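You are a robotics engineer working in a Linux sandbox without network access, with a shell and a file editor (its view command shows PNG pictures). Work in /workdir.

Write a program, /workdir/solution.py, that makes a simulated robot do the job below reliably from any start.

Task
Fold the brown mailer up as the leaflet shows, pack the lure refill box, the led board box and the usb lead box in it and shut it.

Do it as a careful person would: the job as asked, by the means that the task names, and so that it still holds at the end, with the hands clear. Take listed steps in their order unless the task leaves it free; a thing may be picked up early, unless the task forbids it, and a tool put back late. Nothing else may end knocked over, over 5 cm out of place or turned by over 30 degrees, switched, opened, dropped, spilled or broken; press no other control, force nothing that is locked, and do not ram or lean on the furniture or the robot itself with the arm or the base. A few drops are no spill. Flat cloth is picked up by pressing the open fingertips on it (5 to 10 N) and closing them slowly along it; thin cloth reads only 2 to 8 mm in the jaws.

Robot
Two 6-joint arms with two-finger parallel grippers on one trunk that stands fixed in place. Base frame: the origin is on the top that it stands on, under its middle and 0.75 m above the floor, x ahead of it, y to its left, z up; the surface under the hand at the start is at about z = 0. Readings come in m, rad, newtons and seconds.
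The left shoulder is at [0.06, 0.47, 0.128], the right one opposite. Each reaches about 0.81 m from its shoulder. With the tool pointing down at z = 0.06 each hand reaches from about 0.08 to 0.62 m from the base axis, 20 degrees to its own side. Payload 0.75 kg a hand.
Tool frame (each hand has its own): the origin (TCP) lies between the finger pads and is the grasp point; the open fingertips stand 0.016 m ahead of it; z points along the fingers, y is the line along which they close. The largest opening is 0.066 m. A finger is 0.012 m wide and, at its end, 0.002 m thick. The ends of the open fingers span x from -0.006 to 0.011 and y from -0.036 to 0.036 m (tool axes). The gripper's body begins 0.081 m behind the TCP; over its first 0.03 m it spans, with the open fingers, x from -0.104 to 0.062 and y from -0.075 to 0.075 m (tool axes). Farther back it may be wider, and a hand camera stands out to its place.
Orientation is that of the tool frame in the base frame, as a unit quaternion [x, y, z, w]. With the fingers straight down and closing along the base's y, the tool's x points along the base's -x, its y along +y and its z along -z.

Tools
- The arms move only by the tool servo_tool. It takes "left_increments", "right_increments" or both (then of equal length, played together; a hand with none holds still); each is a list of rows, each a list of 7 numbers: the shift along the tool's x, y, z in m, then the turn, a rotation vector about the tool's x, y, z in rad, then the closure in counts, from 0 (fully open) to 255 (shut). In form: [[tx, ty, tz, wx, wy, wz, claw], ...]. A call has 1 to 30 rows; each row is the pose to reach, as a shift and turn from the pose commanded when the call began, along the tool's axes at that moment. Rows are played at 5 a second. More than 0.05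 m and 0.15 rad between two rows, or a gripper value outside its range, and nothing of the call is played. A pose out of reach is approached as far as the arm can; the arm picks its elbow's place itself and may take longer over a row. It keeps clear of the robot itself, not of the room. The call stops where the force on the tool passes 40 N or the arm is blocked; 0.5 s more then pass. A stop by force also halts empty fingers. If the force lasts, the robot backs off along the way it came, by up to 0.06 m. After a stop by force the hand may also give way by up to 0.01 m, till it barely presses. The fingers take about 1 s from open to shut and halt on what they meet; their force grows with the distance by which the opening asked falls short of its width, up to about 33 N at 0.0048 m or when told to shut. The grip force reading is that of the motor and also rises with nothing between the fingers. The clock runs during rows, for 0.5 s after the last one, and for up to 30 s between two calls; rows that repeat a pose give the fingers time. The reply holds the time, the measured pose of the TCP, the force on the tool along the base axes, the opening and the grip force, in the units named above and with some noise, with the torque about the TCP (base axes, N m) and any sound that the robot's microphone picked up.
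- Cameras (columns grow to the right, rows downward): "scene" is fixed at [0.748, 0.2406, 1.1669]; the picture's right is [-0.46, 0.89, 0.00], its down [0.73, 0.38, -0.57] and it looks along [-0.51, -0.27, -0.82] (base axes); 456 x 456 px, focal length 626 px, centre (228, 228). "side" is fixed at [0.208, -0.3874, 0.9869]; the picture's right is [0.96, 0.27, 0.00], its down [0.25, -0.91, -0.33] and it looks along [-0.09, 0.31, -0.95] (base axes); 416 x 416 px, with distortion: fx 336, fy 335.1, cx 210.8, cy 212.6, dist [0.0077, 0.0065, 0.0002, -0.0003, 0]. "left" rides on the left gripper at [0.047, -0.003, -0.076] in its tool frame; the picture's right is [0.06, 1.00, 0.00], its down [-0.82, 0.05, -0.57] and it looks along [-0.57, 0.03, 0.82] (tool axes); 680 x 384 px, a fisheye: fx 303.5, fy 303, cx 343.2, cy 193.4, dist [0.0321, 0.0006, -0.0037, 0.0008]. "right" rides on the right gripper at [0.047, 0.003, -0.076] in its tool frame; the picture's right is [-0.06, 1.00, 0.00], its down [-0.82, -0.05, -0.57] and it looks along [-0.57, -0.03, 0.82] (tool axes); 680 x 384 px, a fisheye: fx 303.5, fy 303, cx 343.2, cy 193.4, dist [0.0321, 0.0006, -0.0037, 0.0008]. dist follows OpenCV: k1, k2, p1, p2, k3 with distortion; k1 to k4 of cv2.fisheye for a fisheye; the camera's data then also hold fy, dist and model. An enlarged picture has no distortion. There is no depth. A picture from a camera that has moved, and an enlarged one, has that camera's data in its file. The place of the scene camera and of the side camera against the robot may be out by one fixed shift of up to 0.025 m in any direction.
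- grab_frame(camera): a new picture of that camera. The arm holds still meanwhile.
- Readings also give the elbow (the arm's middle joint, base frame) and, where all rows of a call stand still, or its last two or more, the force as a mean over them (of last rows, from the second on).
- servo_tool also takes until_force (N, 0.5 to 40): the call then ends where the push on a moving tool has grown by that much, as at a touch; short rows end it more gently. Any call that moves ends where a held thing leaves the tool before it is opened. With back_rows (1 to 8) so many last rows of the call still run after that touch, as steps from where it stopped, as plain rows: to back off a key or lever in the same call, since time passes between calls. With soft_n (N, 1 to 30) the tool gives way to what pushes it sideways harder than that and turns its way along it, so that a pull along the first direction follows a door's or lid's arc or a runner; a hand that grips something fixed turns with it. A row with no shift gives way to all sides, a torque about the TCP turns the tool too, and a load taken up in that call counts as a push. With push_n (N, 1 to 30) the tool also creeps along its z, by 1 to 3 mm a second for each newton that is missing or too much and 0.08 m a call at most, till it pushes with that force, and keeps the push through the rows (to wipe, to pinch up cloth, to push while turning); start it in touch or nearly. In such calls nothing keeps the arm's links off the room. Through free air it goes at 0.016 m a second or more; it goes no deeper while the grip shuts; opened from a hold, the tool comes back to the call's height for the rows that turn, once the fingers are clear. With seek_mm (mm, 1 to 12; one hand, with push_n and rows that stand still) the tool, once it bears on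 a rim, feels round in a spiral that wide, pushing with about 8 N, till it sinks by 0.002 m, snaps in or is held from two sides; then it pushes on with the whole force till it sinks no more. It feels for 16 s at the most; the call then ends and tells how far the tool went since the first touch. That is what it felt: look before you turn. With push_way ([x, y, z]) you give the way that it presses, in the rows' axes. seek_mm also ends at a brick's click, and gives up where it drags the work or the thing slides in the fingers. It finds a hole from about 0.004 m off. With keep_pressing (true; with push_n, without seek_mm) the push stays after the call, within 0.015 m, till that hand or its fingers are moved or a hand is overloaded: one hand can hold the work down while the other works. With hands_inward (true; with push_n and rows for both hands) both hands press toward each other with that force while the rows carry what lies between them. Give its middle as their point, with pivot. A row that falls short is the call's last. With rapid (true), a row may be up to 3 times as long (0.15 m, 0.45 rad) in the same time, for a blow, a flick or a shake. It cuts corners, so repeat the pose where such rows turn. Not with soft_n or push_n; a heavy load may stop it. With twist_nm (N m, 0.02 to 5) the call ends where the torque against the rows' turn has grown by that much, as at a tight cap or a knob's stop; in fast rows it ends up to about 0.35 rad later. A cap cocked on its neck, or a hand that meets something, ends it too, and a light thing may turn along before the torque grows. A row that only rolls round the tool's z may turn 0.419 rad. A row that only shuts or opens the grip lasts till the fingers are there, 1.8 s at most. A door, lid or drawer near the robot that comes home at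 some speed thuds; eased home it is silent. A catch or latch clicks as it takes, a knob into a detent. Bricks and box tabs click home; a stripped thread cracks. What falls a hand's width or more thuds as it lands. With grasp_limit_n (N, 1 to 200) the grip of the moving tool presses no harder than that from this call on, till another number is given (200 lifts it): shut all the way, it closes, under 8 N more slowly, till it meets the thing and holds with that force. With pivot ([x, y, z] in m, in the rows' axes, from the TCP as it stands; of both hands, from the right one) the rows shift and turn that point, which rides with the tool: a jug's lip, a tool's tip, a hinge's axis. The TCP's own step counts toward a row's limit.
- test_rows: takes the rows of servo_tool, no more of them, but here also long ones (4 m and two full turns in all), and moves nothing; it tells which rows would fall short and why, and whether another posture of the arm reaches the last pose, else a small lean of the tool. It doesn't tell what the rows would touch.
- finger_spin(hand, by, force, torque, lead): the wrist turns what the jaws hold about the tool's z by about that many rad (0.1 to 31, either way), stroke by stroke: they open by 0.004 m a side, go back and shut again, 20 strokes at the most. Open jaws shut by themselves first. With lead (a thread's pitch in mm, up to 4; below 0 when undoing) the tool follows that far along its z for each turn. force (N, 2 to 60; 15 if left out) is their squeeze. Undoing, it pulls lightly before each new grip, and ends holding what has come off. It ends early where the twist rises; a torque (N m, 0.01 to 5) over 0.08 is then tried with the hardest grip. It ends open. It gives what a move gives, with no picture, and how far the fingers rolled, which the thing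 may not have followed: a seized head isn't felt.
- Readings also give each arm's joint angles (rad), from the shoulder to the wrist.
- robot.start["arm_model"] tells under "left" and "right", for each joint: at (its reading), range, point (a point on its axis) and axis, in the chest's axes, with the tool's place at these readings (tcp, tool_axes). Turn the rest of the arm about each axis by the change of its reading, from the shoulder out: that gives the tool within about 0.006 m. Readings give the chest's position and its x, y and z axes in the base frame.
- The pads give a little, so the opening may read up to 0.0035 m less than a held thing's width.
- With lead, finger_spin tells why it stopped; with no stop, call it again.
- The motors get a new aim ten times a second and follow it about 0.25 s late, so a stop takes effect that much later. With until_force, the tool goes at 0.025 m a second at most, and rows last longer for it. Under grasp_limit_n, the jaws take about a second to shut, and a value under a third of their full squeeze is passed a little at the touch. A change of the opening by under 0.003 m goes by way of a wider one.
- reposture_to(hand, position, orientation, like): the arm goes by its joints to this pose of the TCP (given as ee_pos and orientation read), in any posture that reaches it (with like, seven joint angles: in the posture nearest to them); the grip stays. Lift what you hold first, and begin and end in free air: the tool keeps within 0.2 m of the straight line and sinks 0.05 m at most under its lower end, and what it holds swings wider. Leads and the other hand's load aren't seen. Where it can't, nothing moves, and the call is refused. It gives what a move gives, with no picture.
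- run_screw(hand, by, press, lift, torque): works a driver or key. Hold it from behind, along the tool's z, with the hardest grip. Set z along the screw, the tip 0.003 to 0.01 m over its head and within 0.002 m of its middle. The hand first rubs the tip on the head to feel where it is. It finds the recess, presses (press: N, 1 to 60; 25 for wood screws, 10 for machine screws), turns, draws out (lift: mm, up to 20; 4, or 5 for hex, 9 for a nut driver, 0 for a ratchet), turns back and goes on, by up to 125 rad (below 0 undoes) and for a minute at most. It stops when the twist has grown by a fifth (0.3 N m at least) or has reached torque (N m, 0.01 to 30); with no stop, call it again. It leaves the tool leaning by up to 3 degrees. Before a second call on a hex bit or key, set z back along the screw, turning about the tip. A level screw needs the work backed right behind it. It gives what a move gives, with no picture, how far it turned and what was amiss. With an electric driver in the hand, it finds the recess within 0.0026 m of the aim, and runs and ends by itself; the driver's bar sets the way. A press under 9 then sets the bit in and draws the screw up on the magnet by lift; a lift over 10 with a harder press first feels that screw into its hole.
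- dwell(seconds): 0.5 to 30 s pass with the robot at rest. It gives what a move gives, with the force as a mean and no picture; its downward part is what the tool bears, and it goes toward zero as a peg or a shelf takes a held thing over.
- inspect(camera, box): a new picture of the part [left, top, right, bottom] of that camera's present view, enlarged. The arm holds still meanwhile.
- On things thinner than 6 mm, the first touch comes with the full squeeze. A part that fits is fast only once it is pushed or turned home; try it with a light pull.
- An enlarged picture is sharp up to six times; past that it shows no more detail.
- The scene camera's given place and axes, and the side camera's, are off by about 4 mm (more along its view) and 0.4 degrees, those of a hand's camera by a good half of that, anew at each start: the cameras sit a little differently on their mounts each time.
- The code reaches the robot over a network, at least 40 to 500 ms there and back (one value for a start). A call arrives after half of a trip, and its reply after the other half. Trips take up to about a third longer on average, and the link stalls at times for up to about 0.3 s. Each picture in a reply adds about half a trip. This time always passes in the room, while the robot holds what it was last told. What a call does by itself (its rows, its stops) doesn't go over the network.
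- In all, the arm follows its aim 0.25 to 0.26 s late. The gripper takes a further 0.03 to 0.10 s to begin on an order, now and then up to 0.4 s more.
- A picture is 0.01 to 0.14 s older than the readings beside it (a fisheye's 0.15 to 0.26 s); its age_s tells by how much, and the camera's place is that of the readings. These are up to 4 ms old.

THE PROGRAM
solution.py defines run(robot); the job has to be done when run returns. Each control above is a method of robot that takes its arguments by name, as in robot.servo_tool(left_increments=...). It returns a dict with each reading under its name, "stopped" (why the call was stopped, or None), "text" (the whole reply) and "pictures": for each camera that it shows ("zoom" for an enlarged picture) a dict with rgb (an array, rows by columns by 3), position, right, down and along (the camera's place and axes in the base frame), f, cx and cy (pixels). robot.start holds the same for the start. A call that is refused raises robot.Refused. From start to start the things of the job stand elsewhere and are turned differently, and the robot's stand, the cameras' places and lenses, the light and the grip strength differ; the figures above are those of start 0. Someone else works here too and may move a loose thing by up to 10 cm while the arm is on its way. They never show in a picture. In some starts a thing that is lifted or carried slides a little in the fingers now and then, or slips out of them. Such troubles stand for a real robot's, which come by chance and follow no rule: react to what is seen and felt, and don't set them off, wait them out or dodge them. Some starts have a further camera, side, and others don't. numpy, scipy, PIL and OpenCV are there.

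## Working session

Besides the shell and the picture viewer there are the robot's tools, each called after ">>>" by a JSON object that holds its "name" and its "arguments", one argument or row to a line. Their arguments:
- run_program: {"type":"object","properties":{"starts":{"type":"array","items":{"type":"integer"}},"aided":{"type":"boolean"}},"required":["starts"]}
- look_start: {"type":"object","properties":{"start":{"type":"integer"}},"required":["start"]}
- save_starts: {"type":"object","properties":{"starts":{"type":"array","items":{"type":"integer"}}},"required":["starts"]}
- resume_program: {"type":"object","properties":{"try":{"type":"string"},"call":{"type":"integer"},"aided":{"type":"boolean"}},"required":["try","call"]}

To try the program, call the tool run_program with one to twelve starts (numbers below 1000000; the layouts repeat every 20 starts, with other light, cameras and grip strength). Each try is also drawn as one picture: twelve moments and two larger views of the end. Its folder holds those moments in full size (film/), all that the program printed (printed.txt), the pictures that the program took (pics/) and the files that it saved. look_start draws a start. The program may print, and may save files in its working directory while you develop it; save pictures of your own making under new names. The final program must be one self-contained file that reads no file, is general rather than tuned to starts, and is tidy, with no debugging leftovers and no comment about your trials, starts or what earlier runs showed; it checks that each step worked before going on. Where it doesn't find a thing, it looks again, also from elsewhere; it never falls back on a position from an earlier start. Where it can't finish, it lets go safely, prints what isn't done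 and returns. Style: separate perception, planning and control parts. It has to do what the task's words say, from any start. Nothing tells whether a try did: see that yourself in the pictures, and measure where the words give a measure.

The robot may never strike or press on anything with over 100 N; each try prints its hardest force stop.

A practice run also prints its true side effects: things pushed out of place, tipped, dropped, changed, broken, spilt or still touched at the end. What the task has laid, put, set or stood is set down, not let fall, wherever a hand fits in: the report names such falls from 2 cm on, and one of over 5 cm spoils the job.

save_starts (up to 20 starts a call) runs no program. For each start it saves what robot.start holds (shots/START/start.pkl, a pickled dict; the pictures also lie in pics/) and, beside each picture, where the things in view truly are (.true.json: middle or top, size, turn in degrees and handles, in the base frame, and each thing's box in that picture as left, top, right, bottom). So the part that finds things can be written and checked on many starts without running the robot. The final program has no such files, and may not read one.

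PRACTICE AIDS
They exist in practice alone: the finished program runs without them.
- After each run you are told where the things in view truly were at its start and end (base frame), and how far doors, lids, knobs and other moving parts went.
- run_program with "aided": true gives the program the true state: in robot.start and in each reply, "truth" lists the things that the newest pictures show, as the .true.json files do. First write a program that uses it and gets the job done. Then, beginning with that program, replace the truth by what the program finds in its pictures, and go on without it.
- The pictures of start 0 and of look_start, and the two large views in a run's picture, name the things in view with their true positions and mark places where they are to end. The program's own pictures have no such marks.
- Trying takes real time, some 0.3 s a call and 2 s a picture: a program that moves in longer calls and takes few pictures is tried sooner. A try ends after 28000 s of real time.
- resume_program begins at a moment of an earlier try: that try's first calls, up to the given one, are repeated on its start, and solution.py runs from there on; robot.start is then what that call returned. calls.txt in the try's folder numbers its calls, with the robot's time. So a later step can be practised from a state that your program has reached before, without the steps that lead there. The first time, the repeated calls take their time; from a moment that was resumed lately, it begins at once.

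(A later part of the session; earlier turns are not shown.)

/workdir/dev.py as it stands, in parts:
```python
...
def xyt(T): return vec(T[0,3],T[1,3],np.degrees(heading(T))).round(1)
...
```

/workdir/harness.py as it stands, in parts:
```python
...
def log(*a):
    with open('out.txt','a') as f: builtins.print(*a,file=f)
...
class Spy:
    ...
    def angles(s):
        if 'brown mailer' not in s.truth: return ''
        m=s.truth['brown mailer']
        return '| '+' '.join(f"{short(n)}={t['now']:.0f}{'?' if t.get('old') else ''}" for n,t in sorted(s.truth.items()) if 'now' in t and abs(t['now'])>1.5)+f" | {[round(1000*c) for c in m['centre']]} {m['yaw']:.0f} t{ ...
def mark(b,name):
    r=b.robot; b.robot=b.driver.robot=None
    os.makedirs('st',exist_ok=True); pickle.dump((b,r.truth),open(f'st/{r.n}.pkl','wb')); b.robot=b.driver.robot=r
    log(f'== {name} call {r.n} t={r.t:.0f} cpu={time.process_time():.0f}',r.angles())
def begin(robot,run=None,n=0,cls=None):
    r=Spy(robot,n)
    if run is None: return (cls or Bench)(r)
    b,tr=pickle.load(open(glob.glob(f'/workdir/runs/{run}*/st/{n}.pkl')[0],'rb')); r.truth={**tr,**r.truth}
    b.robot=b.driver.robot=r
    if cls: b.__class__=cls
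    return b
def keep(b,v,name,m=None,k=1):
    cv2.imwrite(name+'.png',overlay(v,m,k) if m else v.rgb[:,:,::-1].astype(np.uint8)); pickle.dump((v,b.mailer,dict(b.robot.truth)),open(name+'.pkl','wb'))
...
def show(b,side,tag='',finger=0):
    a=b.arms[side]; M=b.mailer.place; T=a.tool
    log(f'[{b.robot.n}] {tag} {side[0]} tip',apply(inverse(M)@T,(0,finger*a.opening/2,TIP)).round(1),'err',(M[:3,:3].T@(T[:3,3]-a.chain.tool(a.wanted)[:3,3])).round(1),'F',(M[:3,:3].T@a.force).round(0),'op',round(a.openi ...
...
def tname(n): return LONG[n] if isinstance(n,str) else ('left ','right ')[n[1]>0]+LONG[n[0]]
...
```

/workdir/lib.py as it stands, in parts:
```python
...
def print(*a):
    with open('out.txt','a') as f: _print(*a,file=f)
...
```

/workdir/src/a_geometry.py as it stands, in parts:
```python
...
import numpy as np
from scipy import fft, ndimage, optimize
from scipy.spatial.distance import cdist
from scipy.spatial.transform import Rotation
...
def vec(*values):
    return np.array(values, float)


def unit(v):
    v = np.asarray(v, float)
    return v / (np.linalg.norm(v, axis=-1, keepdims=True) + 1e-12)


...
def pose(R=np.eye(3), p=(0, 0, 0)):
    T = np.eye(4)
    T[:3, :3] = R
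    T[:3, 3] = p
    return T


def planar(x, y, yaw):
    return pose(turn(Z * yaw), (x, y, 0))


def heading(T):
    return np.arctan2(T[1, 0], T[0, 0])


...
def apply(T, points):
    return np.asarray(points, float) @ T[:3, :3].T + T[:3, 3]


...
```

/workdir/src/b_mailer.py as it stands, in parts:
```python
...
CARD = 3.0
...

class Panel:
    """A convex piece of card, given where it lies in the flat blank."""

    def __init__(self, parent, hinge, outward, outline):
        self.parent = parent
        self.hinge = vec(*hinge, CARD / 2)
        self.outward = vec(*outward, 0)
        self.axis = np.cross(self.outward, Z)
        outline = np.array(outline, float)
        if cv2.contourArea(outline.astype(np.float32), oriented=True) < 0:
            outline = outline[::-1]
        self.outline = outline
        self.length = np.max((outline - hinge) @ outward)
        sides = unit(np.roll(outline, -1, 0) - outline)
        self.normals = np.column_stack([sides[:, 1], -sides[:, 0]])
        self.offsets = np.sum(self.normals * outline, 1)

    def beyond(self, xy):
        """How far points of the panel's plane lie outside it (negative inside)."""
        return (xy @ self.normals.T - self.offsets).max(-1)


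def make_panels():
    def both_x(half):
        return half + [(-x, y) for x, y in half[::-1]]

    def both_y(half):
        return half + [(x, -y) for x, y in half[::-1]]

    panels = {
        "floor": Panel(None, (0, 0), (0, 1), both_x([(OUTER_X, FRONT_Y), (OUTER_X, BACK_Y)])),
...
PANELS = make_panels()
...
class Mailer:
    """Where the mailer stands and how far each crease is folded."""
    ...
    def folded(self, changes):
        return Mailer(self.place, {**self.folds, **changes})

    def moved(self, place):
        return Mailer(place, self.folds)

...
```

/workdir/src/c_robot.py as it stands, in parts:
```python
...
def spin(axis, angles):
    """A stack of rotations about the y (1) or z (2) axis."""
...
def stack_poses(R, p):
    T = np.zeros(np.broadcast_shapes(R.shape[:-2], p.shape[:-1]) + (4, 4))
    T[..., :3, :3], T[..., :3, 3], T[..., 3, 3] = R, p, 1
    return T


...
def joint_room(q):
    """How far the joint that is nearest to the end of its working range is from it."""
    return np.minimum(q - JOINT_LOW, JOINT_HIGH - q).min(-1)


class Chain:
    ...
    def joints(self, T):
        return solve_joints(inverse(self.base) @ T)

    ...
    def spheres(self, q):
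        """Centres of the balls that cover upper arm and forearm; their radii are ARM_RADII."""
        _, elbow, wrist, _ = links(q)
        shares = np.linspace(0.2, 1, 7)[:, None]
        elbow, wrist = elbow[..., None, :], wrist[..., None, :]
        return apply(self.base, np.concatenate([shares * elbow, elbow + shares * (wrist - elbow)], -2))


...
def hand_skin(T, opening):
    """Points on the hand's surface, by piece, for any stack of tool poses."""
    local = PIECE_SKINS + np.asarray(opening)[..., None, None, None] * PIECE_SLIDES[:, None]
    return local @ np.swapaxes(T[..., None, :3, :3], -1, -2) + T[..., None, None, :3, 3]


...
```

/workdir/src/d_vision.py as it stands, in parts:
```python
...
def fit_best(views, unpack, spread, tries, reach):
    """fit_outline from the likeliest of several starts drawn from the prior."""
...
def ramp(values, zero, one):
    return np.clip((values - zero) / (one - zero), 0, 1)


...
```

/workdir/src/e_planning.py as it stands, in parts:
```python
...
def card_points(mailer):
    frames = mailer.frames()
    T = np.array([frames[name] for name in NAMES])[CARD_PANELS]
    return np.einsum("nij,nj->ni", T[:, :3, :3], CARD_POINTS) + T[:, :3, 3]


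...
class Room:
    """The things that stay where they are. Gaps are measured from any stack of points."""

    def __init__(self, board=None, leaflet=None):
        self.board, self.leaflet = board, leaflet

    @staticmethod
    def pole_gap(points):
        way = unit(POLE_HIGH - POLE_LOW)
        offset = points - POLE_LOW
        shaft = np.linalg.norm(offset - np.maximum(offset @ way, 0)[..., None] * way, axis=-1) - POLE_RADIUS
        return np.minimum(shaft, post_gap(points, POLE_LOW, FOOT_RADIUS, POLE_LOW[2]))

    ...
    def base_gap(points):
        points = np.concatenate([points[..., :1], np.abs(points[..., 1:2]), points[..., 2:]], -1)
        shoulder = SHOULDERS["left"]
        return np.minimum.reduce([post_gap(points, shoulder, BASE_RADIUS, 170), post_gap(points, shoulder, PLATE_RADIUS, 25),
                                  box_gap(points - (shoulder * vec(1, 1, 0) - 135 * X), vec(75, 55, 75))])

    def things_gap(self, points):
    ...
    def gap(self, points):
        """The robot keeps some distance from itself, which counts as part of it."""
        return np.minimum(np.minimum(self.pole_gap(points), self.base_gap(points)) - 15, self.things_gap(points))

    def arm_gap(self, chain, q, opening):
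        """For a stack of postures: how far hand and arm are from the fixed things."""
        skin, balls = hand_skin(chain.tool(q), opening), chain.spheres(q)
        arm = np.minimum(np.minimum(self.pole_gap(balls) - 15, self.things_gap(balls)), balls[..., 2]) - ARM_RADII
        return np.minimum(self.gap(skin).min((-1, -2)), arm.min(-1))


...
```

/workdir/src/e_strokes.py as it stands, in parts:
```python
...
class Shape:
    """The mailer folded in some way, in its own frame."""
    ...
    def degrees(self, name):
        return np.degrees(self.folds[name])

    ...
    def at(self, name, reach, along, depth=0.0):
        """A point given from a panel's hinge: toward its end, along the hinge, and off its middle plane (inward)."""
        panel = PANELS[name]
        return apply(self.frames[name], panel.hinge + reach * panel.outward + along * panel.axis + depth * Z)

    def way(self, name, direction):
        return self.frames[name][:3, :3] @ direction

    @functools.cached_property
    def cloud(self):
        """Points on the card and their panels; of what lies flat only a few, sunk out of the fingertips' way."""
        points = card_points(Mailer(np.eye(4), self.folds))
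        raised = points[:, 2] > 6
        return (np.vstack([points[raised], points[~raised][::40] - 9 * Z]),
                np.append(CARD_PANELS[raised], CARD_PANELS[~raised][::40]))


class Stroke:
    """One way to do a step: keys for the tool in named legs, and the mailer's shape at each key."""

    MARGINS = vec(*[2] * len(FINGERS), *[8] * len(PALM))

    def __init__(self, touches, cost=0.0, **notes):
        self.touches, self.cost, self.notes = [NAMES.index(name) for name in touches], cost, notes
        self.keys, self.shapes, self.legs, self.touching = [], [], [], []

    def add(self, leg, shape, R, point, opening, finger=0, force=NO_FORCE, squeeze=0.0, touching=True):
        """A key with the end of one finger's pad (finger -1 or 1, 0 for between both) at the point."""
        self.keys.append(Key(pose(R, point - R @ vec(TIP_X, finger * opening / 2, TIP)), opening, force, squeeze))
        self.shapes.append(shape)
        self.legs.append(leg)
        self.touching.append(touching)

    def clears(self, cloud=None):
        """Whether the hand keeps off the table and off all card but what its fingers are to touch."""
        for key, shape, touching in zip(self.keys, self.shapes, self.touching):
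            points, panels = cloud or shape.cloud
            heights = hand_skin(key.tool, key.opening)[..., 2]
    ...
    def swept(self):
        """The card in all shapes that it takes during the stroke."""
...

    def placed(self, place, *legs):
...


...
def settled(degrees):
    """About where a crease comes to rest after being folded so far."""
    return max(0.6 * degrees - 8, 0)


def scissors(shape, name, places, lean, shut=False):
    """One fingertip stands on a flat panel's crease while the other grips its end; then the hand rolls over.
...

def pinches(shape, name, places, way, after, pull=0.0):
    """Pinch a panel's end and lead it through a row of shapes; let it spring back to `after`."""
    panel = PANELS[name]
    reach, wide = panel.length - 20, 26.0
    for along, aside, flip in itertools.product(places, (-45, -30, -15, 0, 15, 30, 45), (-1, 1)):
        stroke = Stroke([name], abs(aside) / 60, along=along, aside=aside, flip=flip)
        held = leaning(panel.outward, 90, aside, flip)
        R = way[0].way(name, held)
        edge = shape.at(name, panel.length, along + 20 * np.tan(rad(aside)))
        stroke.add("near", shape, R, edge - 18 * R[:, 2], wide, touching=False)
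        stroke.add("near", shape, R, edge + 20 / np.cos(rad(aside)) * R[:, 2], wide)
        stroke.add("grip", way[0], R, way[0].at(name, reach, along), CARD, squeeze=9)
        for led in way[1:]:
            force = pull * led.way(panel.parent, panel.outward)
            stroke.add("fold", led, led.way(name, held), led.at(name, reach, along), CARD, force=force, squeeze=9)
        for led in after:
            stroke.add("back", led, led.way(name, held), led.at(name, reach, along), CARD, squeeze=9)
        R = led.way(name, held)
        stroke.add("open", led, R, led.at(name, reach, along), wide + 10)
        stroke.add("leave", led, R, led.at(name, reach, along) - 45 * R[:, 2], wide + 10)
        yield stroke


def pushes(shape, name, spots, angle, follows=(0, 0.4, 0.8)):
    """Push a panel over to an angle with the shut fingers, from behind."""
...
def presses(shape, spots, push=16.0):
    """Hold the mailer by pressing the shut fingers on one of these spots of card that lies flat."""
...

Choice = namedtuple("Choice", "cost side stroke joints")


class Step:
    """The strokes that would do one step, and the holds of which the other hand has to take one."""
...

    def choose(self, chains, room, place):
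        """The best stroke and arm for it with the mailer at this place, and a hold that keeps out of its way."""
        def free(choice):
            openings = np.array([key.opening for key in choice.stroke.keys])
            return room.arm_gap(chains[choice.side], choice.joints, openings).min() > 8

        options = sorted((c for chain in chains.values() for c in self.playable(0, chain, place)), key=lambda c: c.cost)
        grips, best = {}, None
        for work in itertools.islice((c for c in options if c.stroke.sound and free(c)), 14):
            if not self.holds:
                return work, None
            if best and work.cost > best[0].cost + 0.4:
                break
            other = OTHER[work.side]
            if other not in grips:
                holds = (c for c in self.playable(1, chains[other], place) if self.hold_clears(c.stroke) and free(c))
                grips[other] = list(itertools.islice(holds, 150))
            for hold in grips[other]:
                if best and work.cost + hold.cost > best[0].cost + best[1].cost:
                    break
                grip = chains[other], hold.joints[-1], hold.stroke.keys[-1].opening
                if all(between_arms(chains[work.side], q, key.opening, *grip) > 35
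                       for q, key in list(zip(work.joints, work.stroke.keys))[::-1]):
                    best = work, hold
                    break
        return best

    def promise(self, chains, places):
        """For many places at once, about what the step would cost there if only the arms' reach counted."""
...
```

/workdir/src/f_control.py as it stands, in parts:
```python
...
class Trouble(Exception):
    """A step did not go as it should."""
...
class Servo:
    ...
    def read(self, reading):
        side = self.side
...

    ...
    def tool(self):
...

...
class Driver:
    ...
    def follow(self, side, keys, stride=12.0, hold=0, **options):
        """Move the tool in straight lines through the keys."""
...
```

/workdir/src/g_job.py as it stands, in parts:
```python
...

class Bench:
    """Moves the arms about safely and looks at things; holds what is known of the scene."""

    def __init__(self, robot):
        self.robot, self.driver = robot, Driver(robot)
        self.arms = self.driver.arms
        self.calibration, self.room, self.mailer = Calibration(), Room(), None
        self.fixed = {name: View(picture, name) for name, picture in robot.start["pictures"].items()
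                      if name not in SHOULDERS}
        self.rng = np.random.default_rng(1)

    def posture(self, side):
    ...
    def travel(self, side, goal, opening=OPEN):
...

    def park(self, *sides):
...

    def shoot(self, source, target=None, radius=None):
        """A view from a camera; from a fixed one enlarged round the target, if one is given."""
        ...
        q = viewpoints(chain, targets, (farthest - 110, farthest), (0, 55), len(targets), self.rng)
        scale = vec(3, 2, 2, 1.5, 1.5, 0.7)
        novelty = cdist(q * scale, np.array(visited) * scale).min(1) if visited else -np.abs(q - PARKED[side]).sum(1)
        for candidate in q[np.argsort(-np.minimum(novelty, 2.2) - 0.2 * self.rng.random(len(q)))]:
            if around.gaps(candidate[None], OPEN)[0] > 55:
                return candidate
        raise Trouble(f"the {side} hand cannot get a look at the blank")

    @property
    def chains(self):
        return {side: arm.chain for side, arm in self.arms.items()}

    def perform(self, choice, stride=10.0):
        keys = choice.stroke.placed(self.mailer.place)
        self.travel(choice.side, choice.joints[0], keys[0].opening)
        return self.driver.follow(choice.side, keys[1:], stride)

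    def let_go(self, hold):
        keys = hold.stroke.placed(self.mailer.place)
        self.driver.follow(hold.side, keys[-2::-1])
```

```bash
cd /workdir; cat > src/e_tslides.py <<'E'


class Slides:
    """All places to which the mailer can be slid by its front wall, on a grid through where it stands."""

    STRIDE, TURNS, REGRIP = 20.0, 36, 400.0

    def __init__(self, shape, place, chains, room):
        self.chains, self.room = chains, room
        xs, ys = (np.arange(low, high, self.STRIDE) + (at - low) % self.STRIDE
                  for at, low, high in zip(place[:2, 3], (0, -330), (480, 330)))
        x, y, yaw = np.meshgrid(xs, ys, heading(place) + np.arange(self.TURNS) * 2 * np.pi / self.TURNS, indexing="ij")
        self.places = stack_poses(spin(2, yaw), np.stack([x, y, 0 * x], -1)).reshape(-1, 4, 4)
        start = np.abs(self.places - place).sum((1, 2)).argmin()
        gaps = room.card_gap(self.places, card_points(Mailer(np.eye(4), shape.folds)))
        support = room.support(self.places, PANELS["floor"].outline)
        free = np.flatnonzero((gaps >= min(gaps[start] - 3, 12)) & (support >= min(support[start] - 3, 0)))
        grips = [stroke for stroke in pinches(shape, "front", (-40, 40), [shape], [shape], (-30, 0, 30)) if stroke.sound]
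        self.grips = list(itertools.product(chains, grips))
        nodes = np.full((len(self.grips) + 1, x.size), -1)
        nodes[-1, free] = 0
        for layer, (side, stroke) in zip(nodes, self.grips):
            key = stroke.keys[stroke.legs.index("grip")]
            q = chains[side].joints(self.places[free] @ np.array([[stroke.keys[0].tool], [key.tool]]))
            able = np.flatnonzero(joint_room(q).min(0) > 0.04)
            layer[free[able[room.arm_gap(chains[side], q[1, able], 30.0, coarse=True) > 10]]] = 0
        self.layers, self.cells = np.nonzero(nodes == 0)
        nodes[self.layers, self.cells] = np.arange(len(self.cells))
        self.resting = nodes[-1]
        graph = self.graph(nodes.reshape(-1, *x.shape), 1 + 2 * ramp(gaps, 35, 10))
        self.lengths, self.before = csgraph.dijkstra(graph, directed=False, indices=self.resting[start], return_predecessors=True)

    def graph(self, nodes, tightness):
        """Edges between neighbouring places under one grip, and from each grip to the mailer at rest."""
        held, edges = nodes[:-1], []
        for step in list(itertools.product((-1, 0, 1), repeat=3))[14:]:
            padded = np.pad(held, ((0, 0), (1, 1), (1, 1), (0, 0)), constant_values=-1)
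            edges.append((np.roll(padded, step, (1, 2, 3))[:, 1:-1, 1:-1], self.STRIDE * np.linalg.norm(step)))
        costs = vec(*(self.REGRIP / 2 + 100 * stroke.cost for _, stroke in self.grips))[:, None, None, None]
        edges.append((np.broadcast_to(nodes[-1], held.shape), costs))
        a, b, weights = [], [], []
        for neighbours, cost in edges:
            linked = (held >= 0) & (neighbours >= 0)
            a.append(held[linked])
            b.append(neighbours[linked])
            weights.append(np.broadcast_to(cost, held.shape)[linked] * tightness[self.cells[a[-1]]])
        return sparse.csr_matrix((np.concatenate(weights), (np.concatenate(a), np.concatenate(b))), (len(self.cells),) * 2)

    def toward(self, step, limit):
        """The first grip and its row of places on the way to where the step costs less than the limit, or None."""
        cells = np.flatnonzero(self.resting >= 0)
        cells = cells[np.isfinite(self.lengths[self.resting[cells]]) & (self.lengths[self.resting[cells]] > 0)]
        cells = cells[step.room_left(self.room, self.places[cells]) > 12]
        cells = np.random.default_rng(0).permutation(cells)[:3000]
        if not len(cells):
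            return None
        efforts = self.lengths[self.resting[cells]] / 900
        hopes = step.promise(self.chains, self.places[cells]) + efforts
        found = []
        for _ in range(40):
            i = hopes.argmin()
            if not np.isfinite(hopes[i]) or len(found) == 4:
                break
            place = self.places[cells[i]]
            plan = step.choose(self.chains, self.room, place, margin=6)
            if plan and plan.cost < limit:
                found.append((plan.cost + efforts[i], cells[i]))
            apart = np.linalg.norm((self.places[cells] - place)[:, :2] @ np.diag([140, 0, 0, 1.0]), axis=(1, 2))
            hopes = np.where(apart < 40, np.inf, hopes + 0.5 * ramp(apart, 130, 40) * (plan is None))
        if not found:
            return None
        way = [self.resting[min(found)[1]]]
        while self.before[way[-1]] >= 0:
            way.append(self.before[way[-1]])
        way = list(itertools.takewhile(lambda node: self.layers[node] < len(self.grips), way[-2::-1]))
        return *self.grips[self.layers[way[0]]], self.places[self.cells[way]]
E
python3 - <<'E'
p='src/a_geometry.py'; s=open(p).read()
s=s.replace("from scipy import fft, ndimage, optimize\n","from scipy import fft, ndimage, optimize, sparse\nfrom scipy.sparse import csgraph\n")
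open(p,'w').write(s)
p='src/e_strokes.py'; s=open(p).read()
s=s.replace("def pinches(shape, name, places, way, after, pull=0.0):","def pinches(shape, name, places, way, after, asides=range(-45, 46, 15), pull=0.0):").replace("(-45, -30, -15, 0, 15, 30, 45), (-1, 1)","asides, (-1, 1)")
s=s.replace('''Choice = namedtuple("Choice", "cost side stroke joints")''','''Choice = namedtuple("Choice", "cost side stroke joints")
Plan = namedtuple("Plan", "cost work hold")''')
s=s.replace("def choose(self, chains, room, place):","""def room_left(self, room, places):
        \"\"\"How far the moving card stays from the fixed things, and the fingertips from the table's rim.\"\"\"
        tips = np.array([apply(key.tool, TIP * Z) for key in self.strokes[0].keys])
        spots = np.vstack([PANELS["floor"].outline, tips[tips[:, 2] < 12, :2]])
        return np.minimum(room.card_gap(places, self.strokes[0].swept[0]), room.support(places, spots) + 20)

    def choose(self, chains, room, place, margin=0):""")
s=s.replace("openings).min() > 8","openings).min() > 8 + margin").replace("*grip) > 35","*grip) > 30 + margin")
s=s.replace("""        options = sorted(""","""        if self.room_left(room, place[None])[0] < 3:
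            return None
        options = sorted(""")
s=s.replace("return work, None","return Plan(work.cost, work, None)").replace("work.cost > best[0].cost + 0.4","work.cost > best.work.cost + 0.4").replace("best[0].cost + best[1].cost","best.cost").replace("best = work, hold","best = Plan(work.cost + hold.cost, work, hold)")
open(p,'w').write(s)
p='src/e_planning.py'; s=open(p).read()
s=s.replace('''    def __init__(self, board=None, leaflet=None):
        self.board, self.leaflet = board, leaflet
''','''    CELL, CORNER, CELLS = 6.0, vec(-300, -620, 3), (190, 207, 60)

    def __init__(self, board=None, leaflet=None, table=None):
        self.board, self.leaflet, self.table = board, leaflet, table
''')
s=s.replace('''    def arm_gap(self, chain, q, opening):
        """For a stack of postures: how far hand and arm are from the fixed things."""
        skin, balls = hand_skin(chain.tool(q), opening), chain.spheres(q)
        arm = np.minimum(np.minimum(self.pole_gap(balls) - 15, self.things_gap(balls)), balls[..., 2]) - ARM_RADII
        return np.minimum(self.gap(skin).min((-1, -2)), arm.min(-1))
''','''    @functools.cached_property
    def field(self):
        """The gap on a grid. Card that lies flat passes under the pole's foot, so the lowest layer leaves that out."""
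        points = np.moveaxis(np.indices(self.CELLS, np.float32), 0, -1) * self.CELL + self.CORNER
        field = np.array([self.gap(layer) for layer in points], np.float32)
        field[:, :, 0] = np.minimum(self.base_gap(points[:, :, 0]), self.things_gap(points[:, :, 0]))
        return field

    def coarse_gap(self, points):
        cells = np.moveaxis((points - self.CORNER) / self.CELL + 0.5, -1, 0).astype(int)
        return self.field.ravel()[np.ravel_multi_index(cells, self.CELLS, mode="clip")]

    def card_gap(self, places, points):
        """For a stack of places: how far these points of the mailer are from the fixed things."""
        points = points[np.unique(np.round(points / 22), axis=0, return_index=True)[1]]
        return np.concatenate([self.coarse_gap(points @ np.swapaxes(part[:, :3, :3], 1, 2) + part[:, None, :3, 3]).min(1)
                               for part in np.array_split(places, len(places) // 1000 + 1)])

    def support(self, places, spots):
        """For a stack of places: how far these spots of the mailer's plane lie within the table's rim."""
        xy = spots @ np.swapaxes(places[:, :2, :2], 1, 2) + places[:, None, :2, 3]
        return -self.table.beyond(xy).max(1)

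    def arm_gap(self, chain, q, opening, coarse=False):
        """For a stack of postures: how far hand and arm are from the fixed things."""
        skin, balls = hand_skin(chain.tool(q), opening), chain.spheres(q)
        arm = np.minimum(np.minimum(self.pole_gap(balls) - 15, self.things_gap(balls)), balls[..., 2]) - ARM_RADII
        return np.minimum((self.coarse_gap if coarse else self.gap)(skin).min((-1, -2)), arm.min(-1))
''')
open(p,'w').write(s)
p='src/a_geometry.py'; s=open(p).read()
s+='''

class Polygon:
    """A convex figure in the plane."""

    def __init__(self, points):
        self.outline = cv2.convexHull(np.array(points, np.float32))[:, 0].astype(float)
        sides = unit(np.roll(self.outline, -1, 0) - self.outline)
        self.normals = np.column_stack([sides[:, 1], -sides[:, 0]])
        self.offsets = np.sum(self.normals * self.outline, 1)

    def beyond(self, xy):
        """How far points lie outside it (negative inside)."""
        return (xy @ self.normals.T - self.offsets).max(-1)
'''
open(p,'w').write(s)
p='src/b_mailer.py'; s=open(p).read()
a=s.index('class Panel:'); b=s.index('def make_panels')
s=s[:a]+'''class Panel(Polygon):
    """A convex piece of card, given where it lies in the flat blank."""

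    def __init__(self, parent, hinge, outward, outline):
        super().__init__(outline)
        self.parent = parent
        self.hinge = vec(*hinge, CARD / 2)
        self.outward = vec(*outward, 0)
        self.axis = np.cross(self.outward, Z)
        self.length = np.max((self.outline - hinge) @ outward)


'''+s[b:]
open(p,'w').write(s)
E
python3 - <<'E'
from dev import *
for n,p in PANELS.items():
    if n in('floor','tuck',('wing',1),('front ear',1)): print(n,p.length,p.outline.tolist(),p.beyond(p.outline.mean(0)))
E
```

```text
floor 56.5 [[93.30000305175781, -56.5], [93.30000305175781, 56.5], [-93.30000305175781, 56.5], [-93.30000305175781, -56.5]] -56.4999999999997
tuck 56.29999389648438 [[77.19999694824219, 229.10000610351562], [77.19999694824219, 263.5], [75.5, 272.0], [70.69999694824219, 279.0], [63.5, 283.70001220703125], [55.0, 285.3999938964844], [-55.0, 285.3999938964844], [-63.5, 283.70001220703125], [-70.69999694824219, 279.0], [-75.5, 272.0], [-77.19999694824219, 263.5], [-77.19999694824219, 229.10000610351562]] -16.6166585286457
('front ear', 1) 52.0 [[90.0, -117.30000305175781], [117.5, -115.5], [142.0, -101.5], [142.0, -64.0], [138.0, -60.29999923706055], [90.0, -60.29999923706055]] -22.08333333333273
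('wing', 1) 53.80000305175781 [[82.0, 122.0], [90.0, 123.0], [98.0, 126.5], [109.0, 134.0], [118.0, 143.0], [127.0, 154.0], [135.8000030517578, 168.0], [135.8000030517578, 203.0], [82.0, 221.5]] -14.856852519630532
```

```bash
cd /workdir; python3 - <<'E'
p='src/g_job.py'; s=open(p).read()
s=s[:s.index("    def perform(")]+'''    @property
    def shape(self):
        return Shape(self.mailer.folds)

    def expect(self, changes):
        self.mailer = Mailer(self.mailer.place, self.shape.but(changes).folds)

    def prepare(self, make_step):
        """Plan a step; where it would be awkward or impossible, slide the mailer to a better place first."""
        for slides_left in range(4, -1, -1):
            step = make_step(self.shape)
            plan = step.choose(self.chains, self.room, self.mailer.place)
            if plan and plan.cost < COMFORTABLE + 0.5 * (4 - slides_left):
                return plan
            way = None
            if slides_left and self.shape.degrees("front") > 40:
                slides = Slides(self.shape, self.mailer.place, self.chains, self.room)
                way = slides.toward(step, plan.cost - 0.4 if plan else np.inf)
            if way is None:
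                break
            self.slide(*way)
            self.observe()
        if plan is None:
            raise Trouble("the arms cannot get at the mailer for the next step")
        return plan

    def slide(self, side, grip, places):
        """Pinch the front wall and slide the mailer through the places."""
        self.park(OTHER[side])
        choice = Choice(0, side, grip, [self.chains[side].joints(places[0] @ grip.keys[0].tool)])
        self.approach(choice)
        self.play(choice, "grip", hold=3, grasp_limit_n=200)
        if not 0.3 < self.arms[side].opening < 8:
            places = places[:1]
        self.driver.follow(side, [grip.placed(pose(p=Z) @ place, "grip")[0] for place in places], 16)
        self.mailer = self.mailer.moved(places[-1])
        self.play(choice, "open", "leave")

    def approach(self, choice):
        if np.abs(self.arms[choice.side].wanted - choice.joints[0]).max() > 0.01:
            self.travel(choice.side, choice.joints[0], choice.stroke.keys[0].opening)
        self.play(choice, "near", hold=1)

    def play(self, choice, *legs, stride=9.0, **options):
        return self.driver.follow(choice.side, choice.stroke.placed(self.mailer.place, *legs), stride, **options)

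    def take(self, hold):
        self.approach(hold)
        self.play(hold, "set")

    def let_go(self, hold):
        self.driver.follow(hold.side, hold.stroke.placed(self.mailer.place, "near")[::-1])

    def scissor(self, name, places, lean, shut=False, wait=0):
        """One stroke of the scissors; tells whether the panel stayed in the grip."""
        work = self.prepare(lambda shape: Step(scissors(shape, name, places, lean, shut))).work
        self.park(OTHER[work.side])
        self.approach(work)
        self.play(work, "set", hold=1)
        self.play(work, "grip", hold=3, grasp_limit_n=25 if shut else 12.5)
        self.play(work, "fold", hold=2)
        held = shut or self.arms[work.side].opening > work.stroke.notes["span"] - 6
        if wait:
            self.robot.dwell(seconds=wait)
        self.play(work, "open", "leave")
        if held:
            self.mailer = Mailer(self.mailer.place, work.stroke.shapes[-1].folds)
        return held

    def two_handed(self, make_step, wait=0):
        """Play a stroke while the other hand holds the mailer."""
        _, work, hold = self.prepare(make_step)
        self.take(hold)
        self.approach(work)
        if "grip" in work.stroke.legs:
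            self.play(work, "grip", hold=3, grasp_limit_n=200)
        self.play(work, "fold", hold=2)
        if wait:
            self.robot.dwell(seconds=wait)
        self.play(work, "back", "open", "leave")
        self.mailer = Mailer(self.mailer.place, work.stroke.shapes[-1].folds)
        self.let_go(hold)
'''
s=s.replace("\n\n\nclass Bench","\nCOMFORTABLE = 2.0\n\n\nclass Bench")
open(p,'w').write(s)
E
cat > exp.py <<'E'
from harness import *
def hull(b,place0):
    pts=[apply(place0,CARD_POINTS)[:,:2]]+[[(60+dx,s*470+dy) for dx in(-200,90) for dy in (-90,90)] for s in(-1,1)]
    for T,h in((b.room.board,BOARD_SIZE/2),(b.room.leaflet,LEAFLET_SIZE/2)):
        pts.append(apply(T,[(h[0]*i,h[1]*j,0) for i in(-1,1) for j in(-1,1)])[:,:2])
    P=Polygon(np.vstack(pts)); P.offsets+=40; return P
class Dev(Bench):
    k=0
    def observe(b,tag=None,**k):
        b.park('left','right')
        V=[b.shoot(c,apply(b.mailer.place,(0,30,60)),250) for c in b.fixed]
        b.mailer=b.mailer.folded({n:rad(b.robot.truth[tname(n)]['now']) for n in CREASES if tname(n) in b.robot.truth and not b.robot.truth[tname(n)].get('old0')}); m=b.mailer
        def unpack(x): return Mailer(m.place@planar(*x),m.folds),[v.pose for v in V]
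        f=fit_best(V,unpack,vec(8,8,.06),60,20); b.mailer=unpack(f.x)[0]
        log('  seen: moved',(f.x*vec(1,1,57.3)).round(1),'share',round(f.share,2),b.robot.angles())
        for v in V: keep(b,v,f'v{b.robot.n}_{v.source}')
    def prepare(b,mk):
        t=time.process_time(); p=Bench.prepare(b,mk)
        log(' plan',round(p.cost,2),*[(c.side,{k:round(float(v)) for k,v in c.stroke.notes.items()}) for c in p[1:] if c],f'{time.process_time()-t:.0f}s'); return p
    def slide(b,side,grip,places):
        log(' slide',side,grip.notes,xyt(places[0]),'->',xyt(places[-1]),len(places)); Bench.slide(b,side,grip,places)
    def play(b,c,*legs,**o):
        r=Bench.play(b,c,*legs,**o)
        if not r or set(legs)&b.loud: show(b,c.side,'+'.join(legs)+('' if r else ' STOPPED'))
        if 'fold' in legs and b.snaps: keep(b,b.shoot('scene',apply(b.mailer.place,(0,30,80)),220),f'f{b.robot.n}'); log('   ',b.robot.angles())
        return r
    loud={'fold'}; snaps=False
def resume(robot,run,n):
    b=begin(robot,run,n,Dev)
    for a in b.arms.values(): a.squeeze=getattr(a,'squeeze',0)
    if getattr(b.room,'table',None) is None: b.room=Room(b.room.board,b.room.leaflet); b.room.table=hull(b,b.mailer.place)
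    return b
FLOOR=list(itertools.product((-72,-40,0,40,72),(-34,0,34)))
def lid_lifts(S,top=100):
    t=max(S.degrees('tuck'),44)
    way=[S.but({'back':a,'lid':l,'tuck':k}) for a,l,k in((0,0,t),(15,6,t-5),(35,10,t-20),(55,12,10),(78,13,5),(top,14,0))]
    return pinches(S,'tuck',(-40,0,40),way,[S.but({'back':a,'lid':4,'tuck':k}) for a,k in((80,10),(settled(top),25))],pull=5)
E
cat > solution.py <<'E'
import sys; sys.path.insert(0,'/workdir')
from exp import *
def run(robot):
    b=resume(robot,'020',49); b.observe()
    P=(-65,-35,35,65)
    b.scissor('front',P,50); b.scissor('front',P,50); b.scissor('front',P,47,True,15)
    b.observe(); mark(b,'front')
    b.scissor('tuck',(-40,0,40),50); b.scissor('tuck',(-40,0,40),50)
    b.observe(); mark(b,'tuck')
    b.snaps=True
    b.two_handed(lambda S:Step(lid_lifts(S),presses(S,[p for p in FLOOR if p[1]>=0],20)),wait=5)
    b.observe(); mark(b,'lid')
E
cat > t5.py <<'E'
from exp import *
import exp,harness; exp.log=harness.log=builtins.print
def load(run,n):
    b,_=pickle.load(open(glob.glob(f'/workdir/runs/{run}*/st/{n}.pkl')[0],'rb'))
    if getattr(b.room,'table',None) is None: b.room=Room(b.room.board,b.room.leaflet); b.room.table=hull(b,b.mailer.place)
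    return b
def test(b,mk,name=''):
    t=time.time(); S=b.shape; st=mk(S); t1=time.time()-t
    p=st.choose(b.chains,b.room,b.mailer.place)
    print(name,len(st.strokes),'sound',sum(s.sound for s in st.strokes[::max(1,len(st.strokes)//100)]),'here',p and round(p.cost,2),f'{t1:.1f} {time.time()-t:.1f}s')
    if not p or p.cost>COMFORTABLE:
      for _ in range(3):
        sl=Slides(S,b.mailer.place,b.chains,b.room); t2=time.time()-t; w=sl.toward(st,p.cost-.4 if p else np.inf)
        if not w: print('  no slide',len(sl.cells)); break
        b.mailer=b.mailer.moved(w[2][-1]); p=st.choose(b.chains,b.room,b.mailer.place)
        print('  slide',w[0],len(w[2]),xyt(w[2][-1]),p and round(p.cost,2),f'{t2:.1f} {time.time()-t:.1f}s')
        if p: break
    if p: print('   ',*[(c.side,{k:round(float(v)) for k,v in c.stroke.notes.items()}) for c in p[1:] if c]); b.mailer=Mailer(b.mailer.place,p.work.stroke.shapes[-1].folds)
    return p
if __name__=='__main__':
    b=load('020',49); P=(-65,-35,35,65)
    test(b,lambda S:Step(scissors(S,'front',P,50)))
    test(b,lambda S:Step(scissors(S,'front',P,50)))
    test(b,lambda S:Step(scissors(S,'front',P,47,True)))
    test(b,lambda S:Step(scissors(S,'tuck',(-40,0,40),50)),'tuck')
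    test(b,lambda S:Step(scissors(S,'tuck',(-40,0,40),50)),'tuck')
    test(b,lambda S:Step(lid_lifts(S),presses(S,[p for p in FLOOR if p[1]>=0],20)),'lid')
    SIDE=[(s*x,y) for s in(-1,1) for x in(125,190) for y in(-30,0,30)]
    test(b,lambda S:Step(pushes(S,'back',[(54,a) for a in(-60,0,60)],138),presses(S,SIDE)),'back')
    for n in('front ear','back ear'):
      for s in(-1,1):
        test(b,lambda S:Step(pushes(S,(n,s),[(40,np.dot(PANELS[n,s].axis,Y)*(1 if n[0]=='b' else -1)*96)],140),presses(S,[p for p in SIDE if p[0]*s<0]+[(-72*s,0)])),n)
E
timeout 550 python3 t5.py
```

```text
 40 sound 28 here 0.16 0.0 2.4s
    ('right', {'along': 65, 'aside': 0, 'flip': 1, 'span': 56})
 40 sound 22 here 0.18 0.0 0.1s
    ('right', {'along': 65, 'aside': 0, 'flip': 1, 'span': 50})
 40 sound 4 here None 0.0 0.1s
  slide left 2 [ 202.7  -22.7 -119. ] 0.0 2.5 2.8s
    ('right', {'along': 35, 'aside': 0, 'flip': 1, 'span': 2})
tuck 30 sound 30 here 0.0 0.0 0.1s
    ('right', {'along': 0, 'aside': 0, 'flip': -1, 'span': 59})
tuck 30 sound 30 here 0.0 0.0 0.1s
    ('right', {'along': 0, 'aside': 0, 'flip': -1, 'span': 52})
lid 42 sound 30 here None 0.2 0.5s
  no slide 40857Traceback (most recent call last):
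  File "/workdir/t5.py", line 29, in <module>
    test(b,lambda S:Step(pushes(S,'back',[(54,a) for a in(-60,0,60)],138),presses(S,SIDE)),'back')
    ~~~~^^^^^^^^^^^^^^^^^^^^^^^^^^^^^^^^^^^^^^^^^^^^^^^^^^^^^^^^^^^^^^^^^^^^^^^^^^^^^^^^^^^^^^^^^^
  File "/workdir/t5.py", line 9, in test
    p=st.choose(b.chains,b.room,b.mailer.place)
  File "/workdir/src/e_strokes.py", line 254, in choose
    if self.room_left(room, place[None])[0] < 3:
       ~~~~~~~~~~~~~~^^^^^^^^^^^^^^^^^^^
  File "/workdir/src/e_strokes.py", line 244, in room_left
    tips = np.array([apply(key.tool, TIP * Z) for key in self.strokes[0].keys])
                                                         ~~~~~~~~~~~~^^^
IndexError: list index out of range
```

```bash
cd /workdir; ls; wc -l src/*.py *.py
```

```text
__pycache__
ctl.py
dev.py
exp.py
harness.py
id1.py
lib.py
my
o
ortho.py
pics
runs
shots
solution.py
src
start0
t1.py
t2.py
t3.py
t4.py
t5.py
   107 src/a_geometry.py
    82 src/b_mailer.py
   143 src/c_robot.py
   419 src/d_vision.py
   205 src/e_planning.py
   292 src/e_strokes.py
    76 src/e_tslides.py
   130 src/f_control.py
   176 src/g_job.py
   131 ctl.py
    25 dev.py
    37 exp.py
    63 harness.py
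    20 id1.py
   165 lib.py
    14 ortho.py
    12 solution.py
    16 t1.py
    35 t2.py
    12 t3.py
     6 t4.py
    32 t5.py
  2198 total
```

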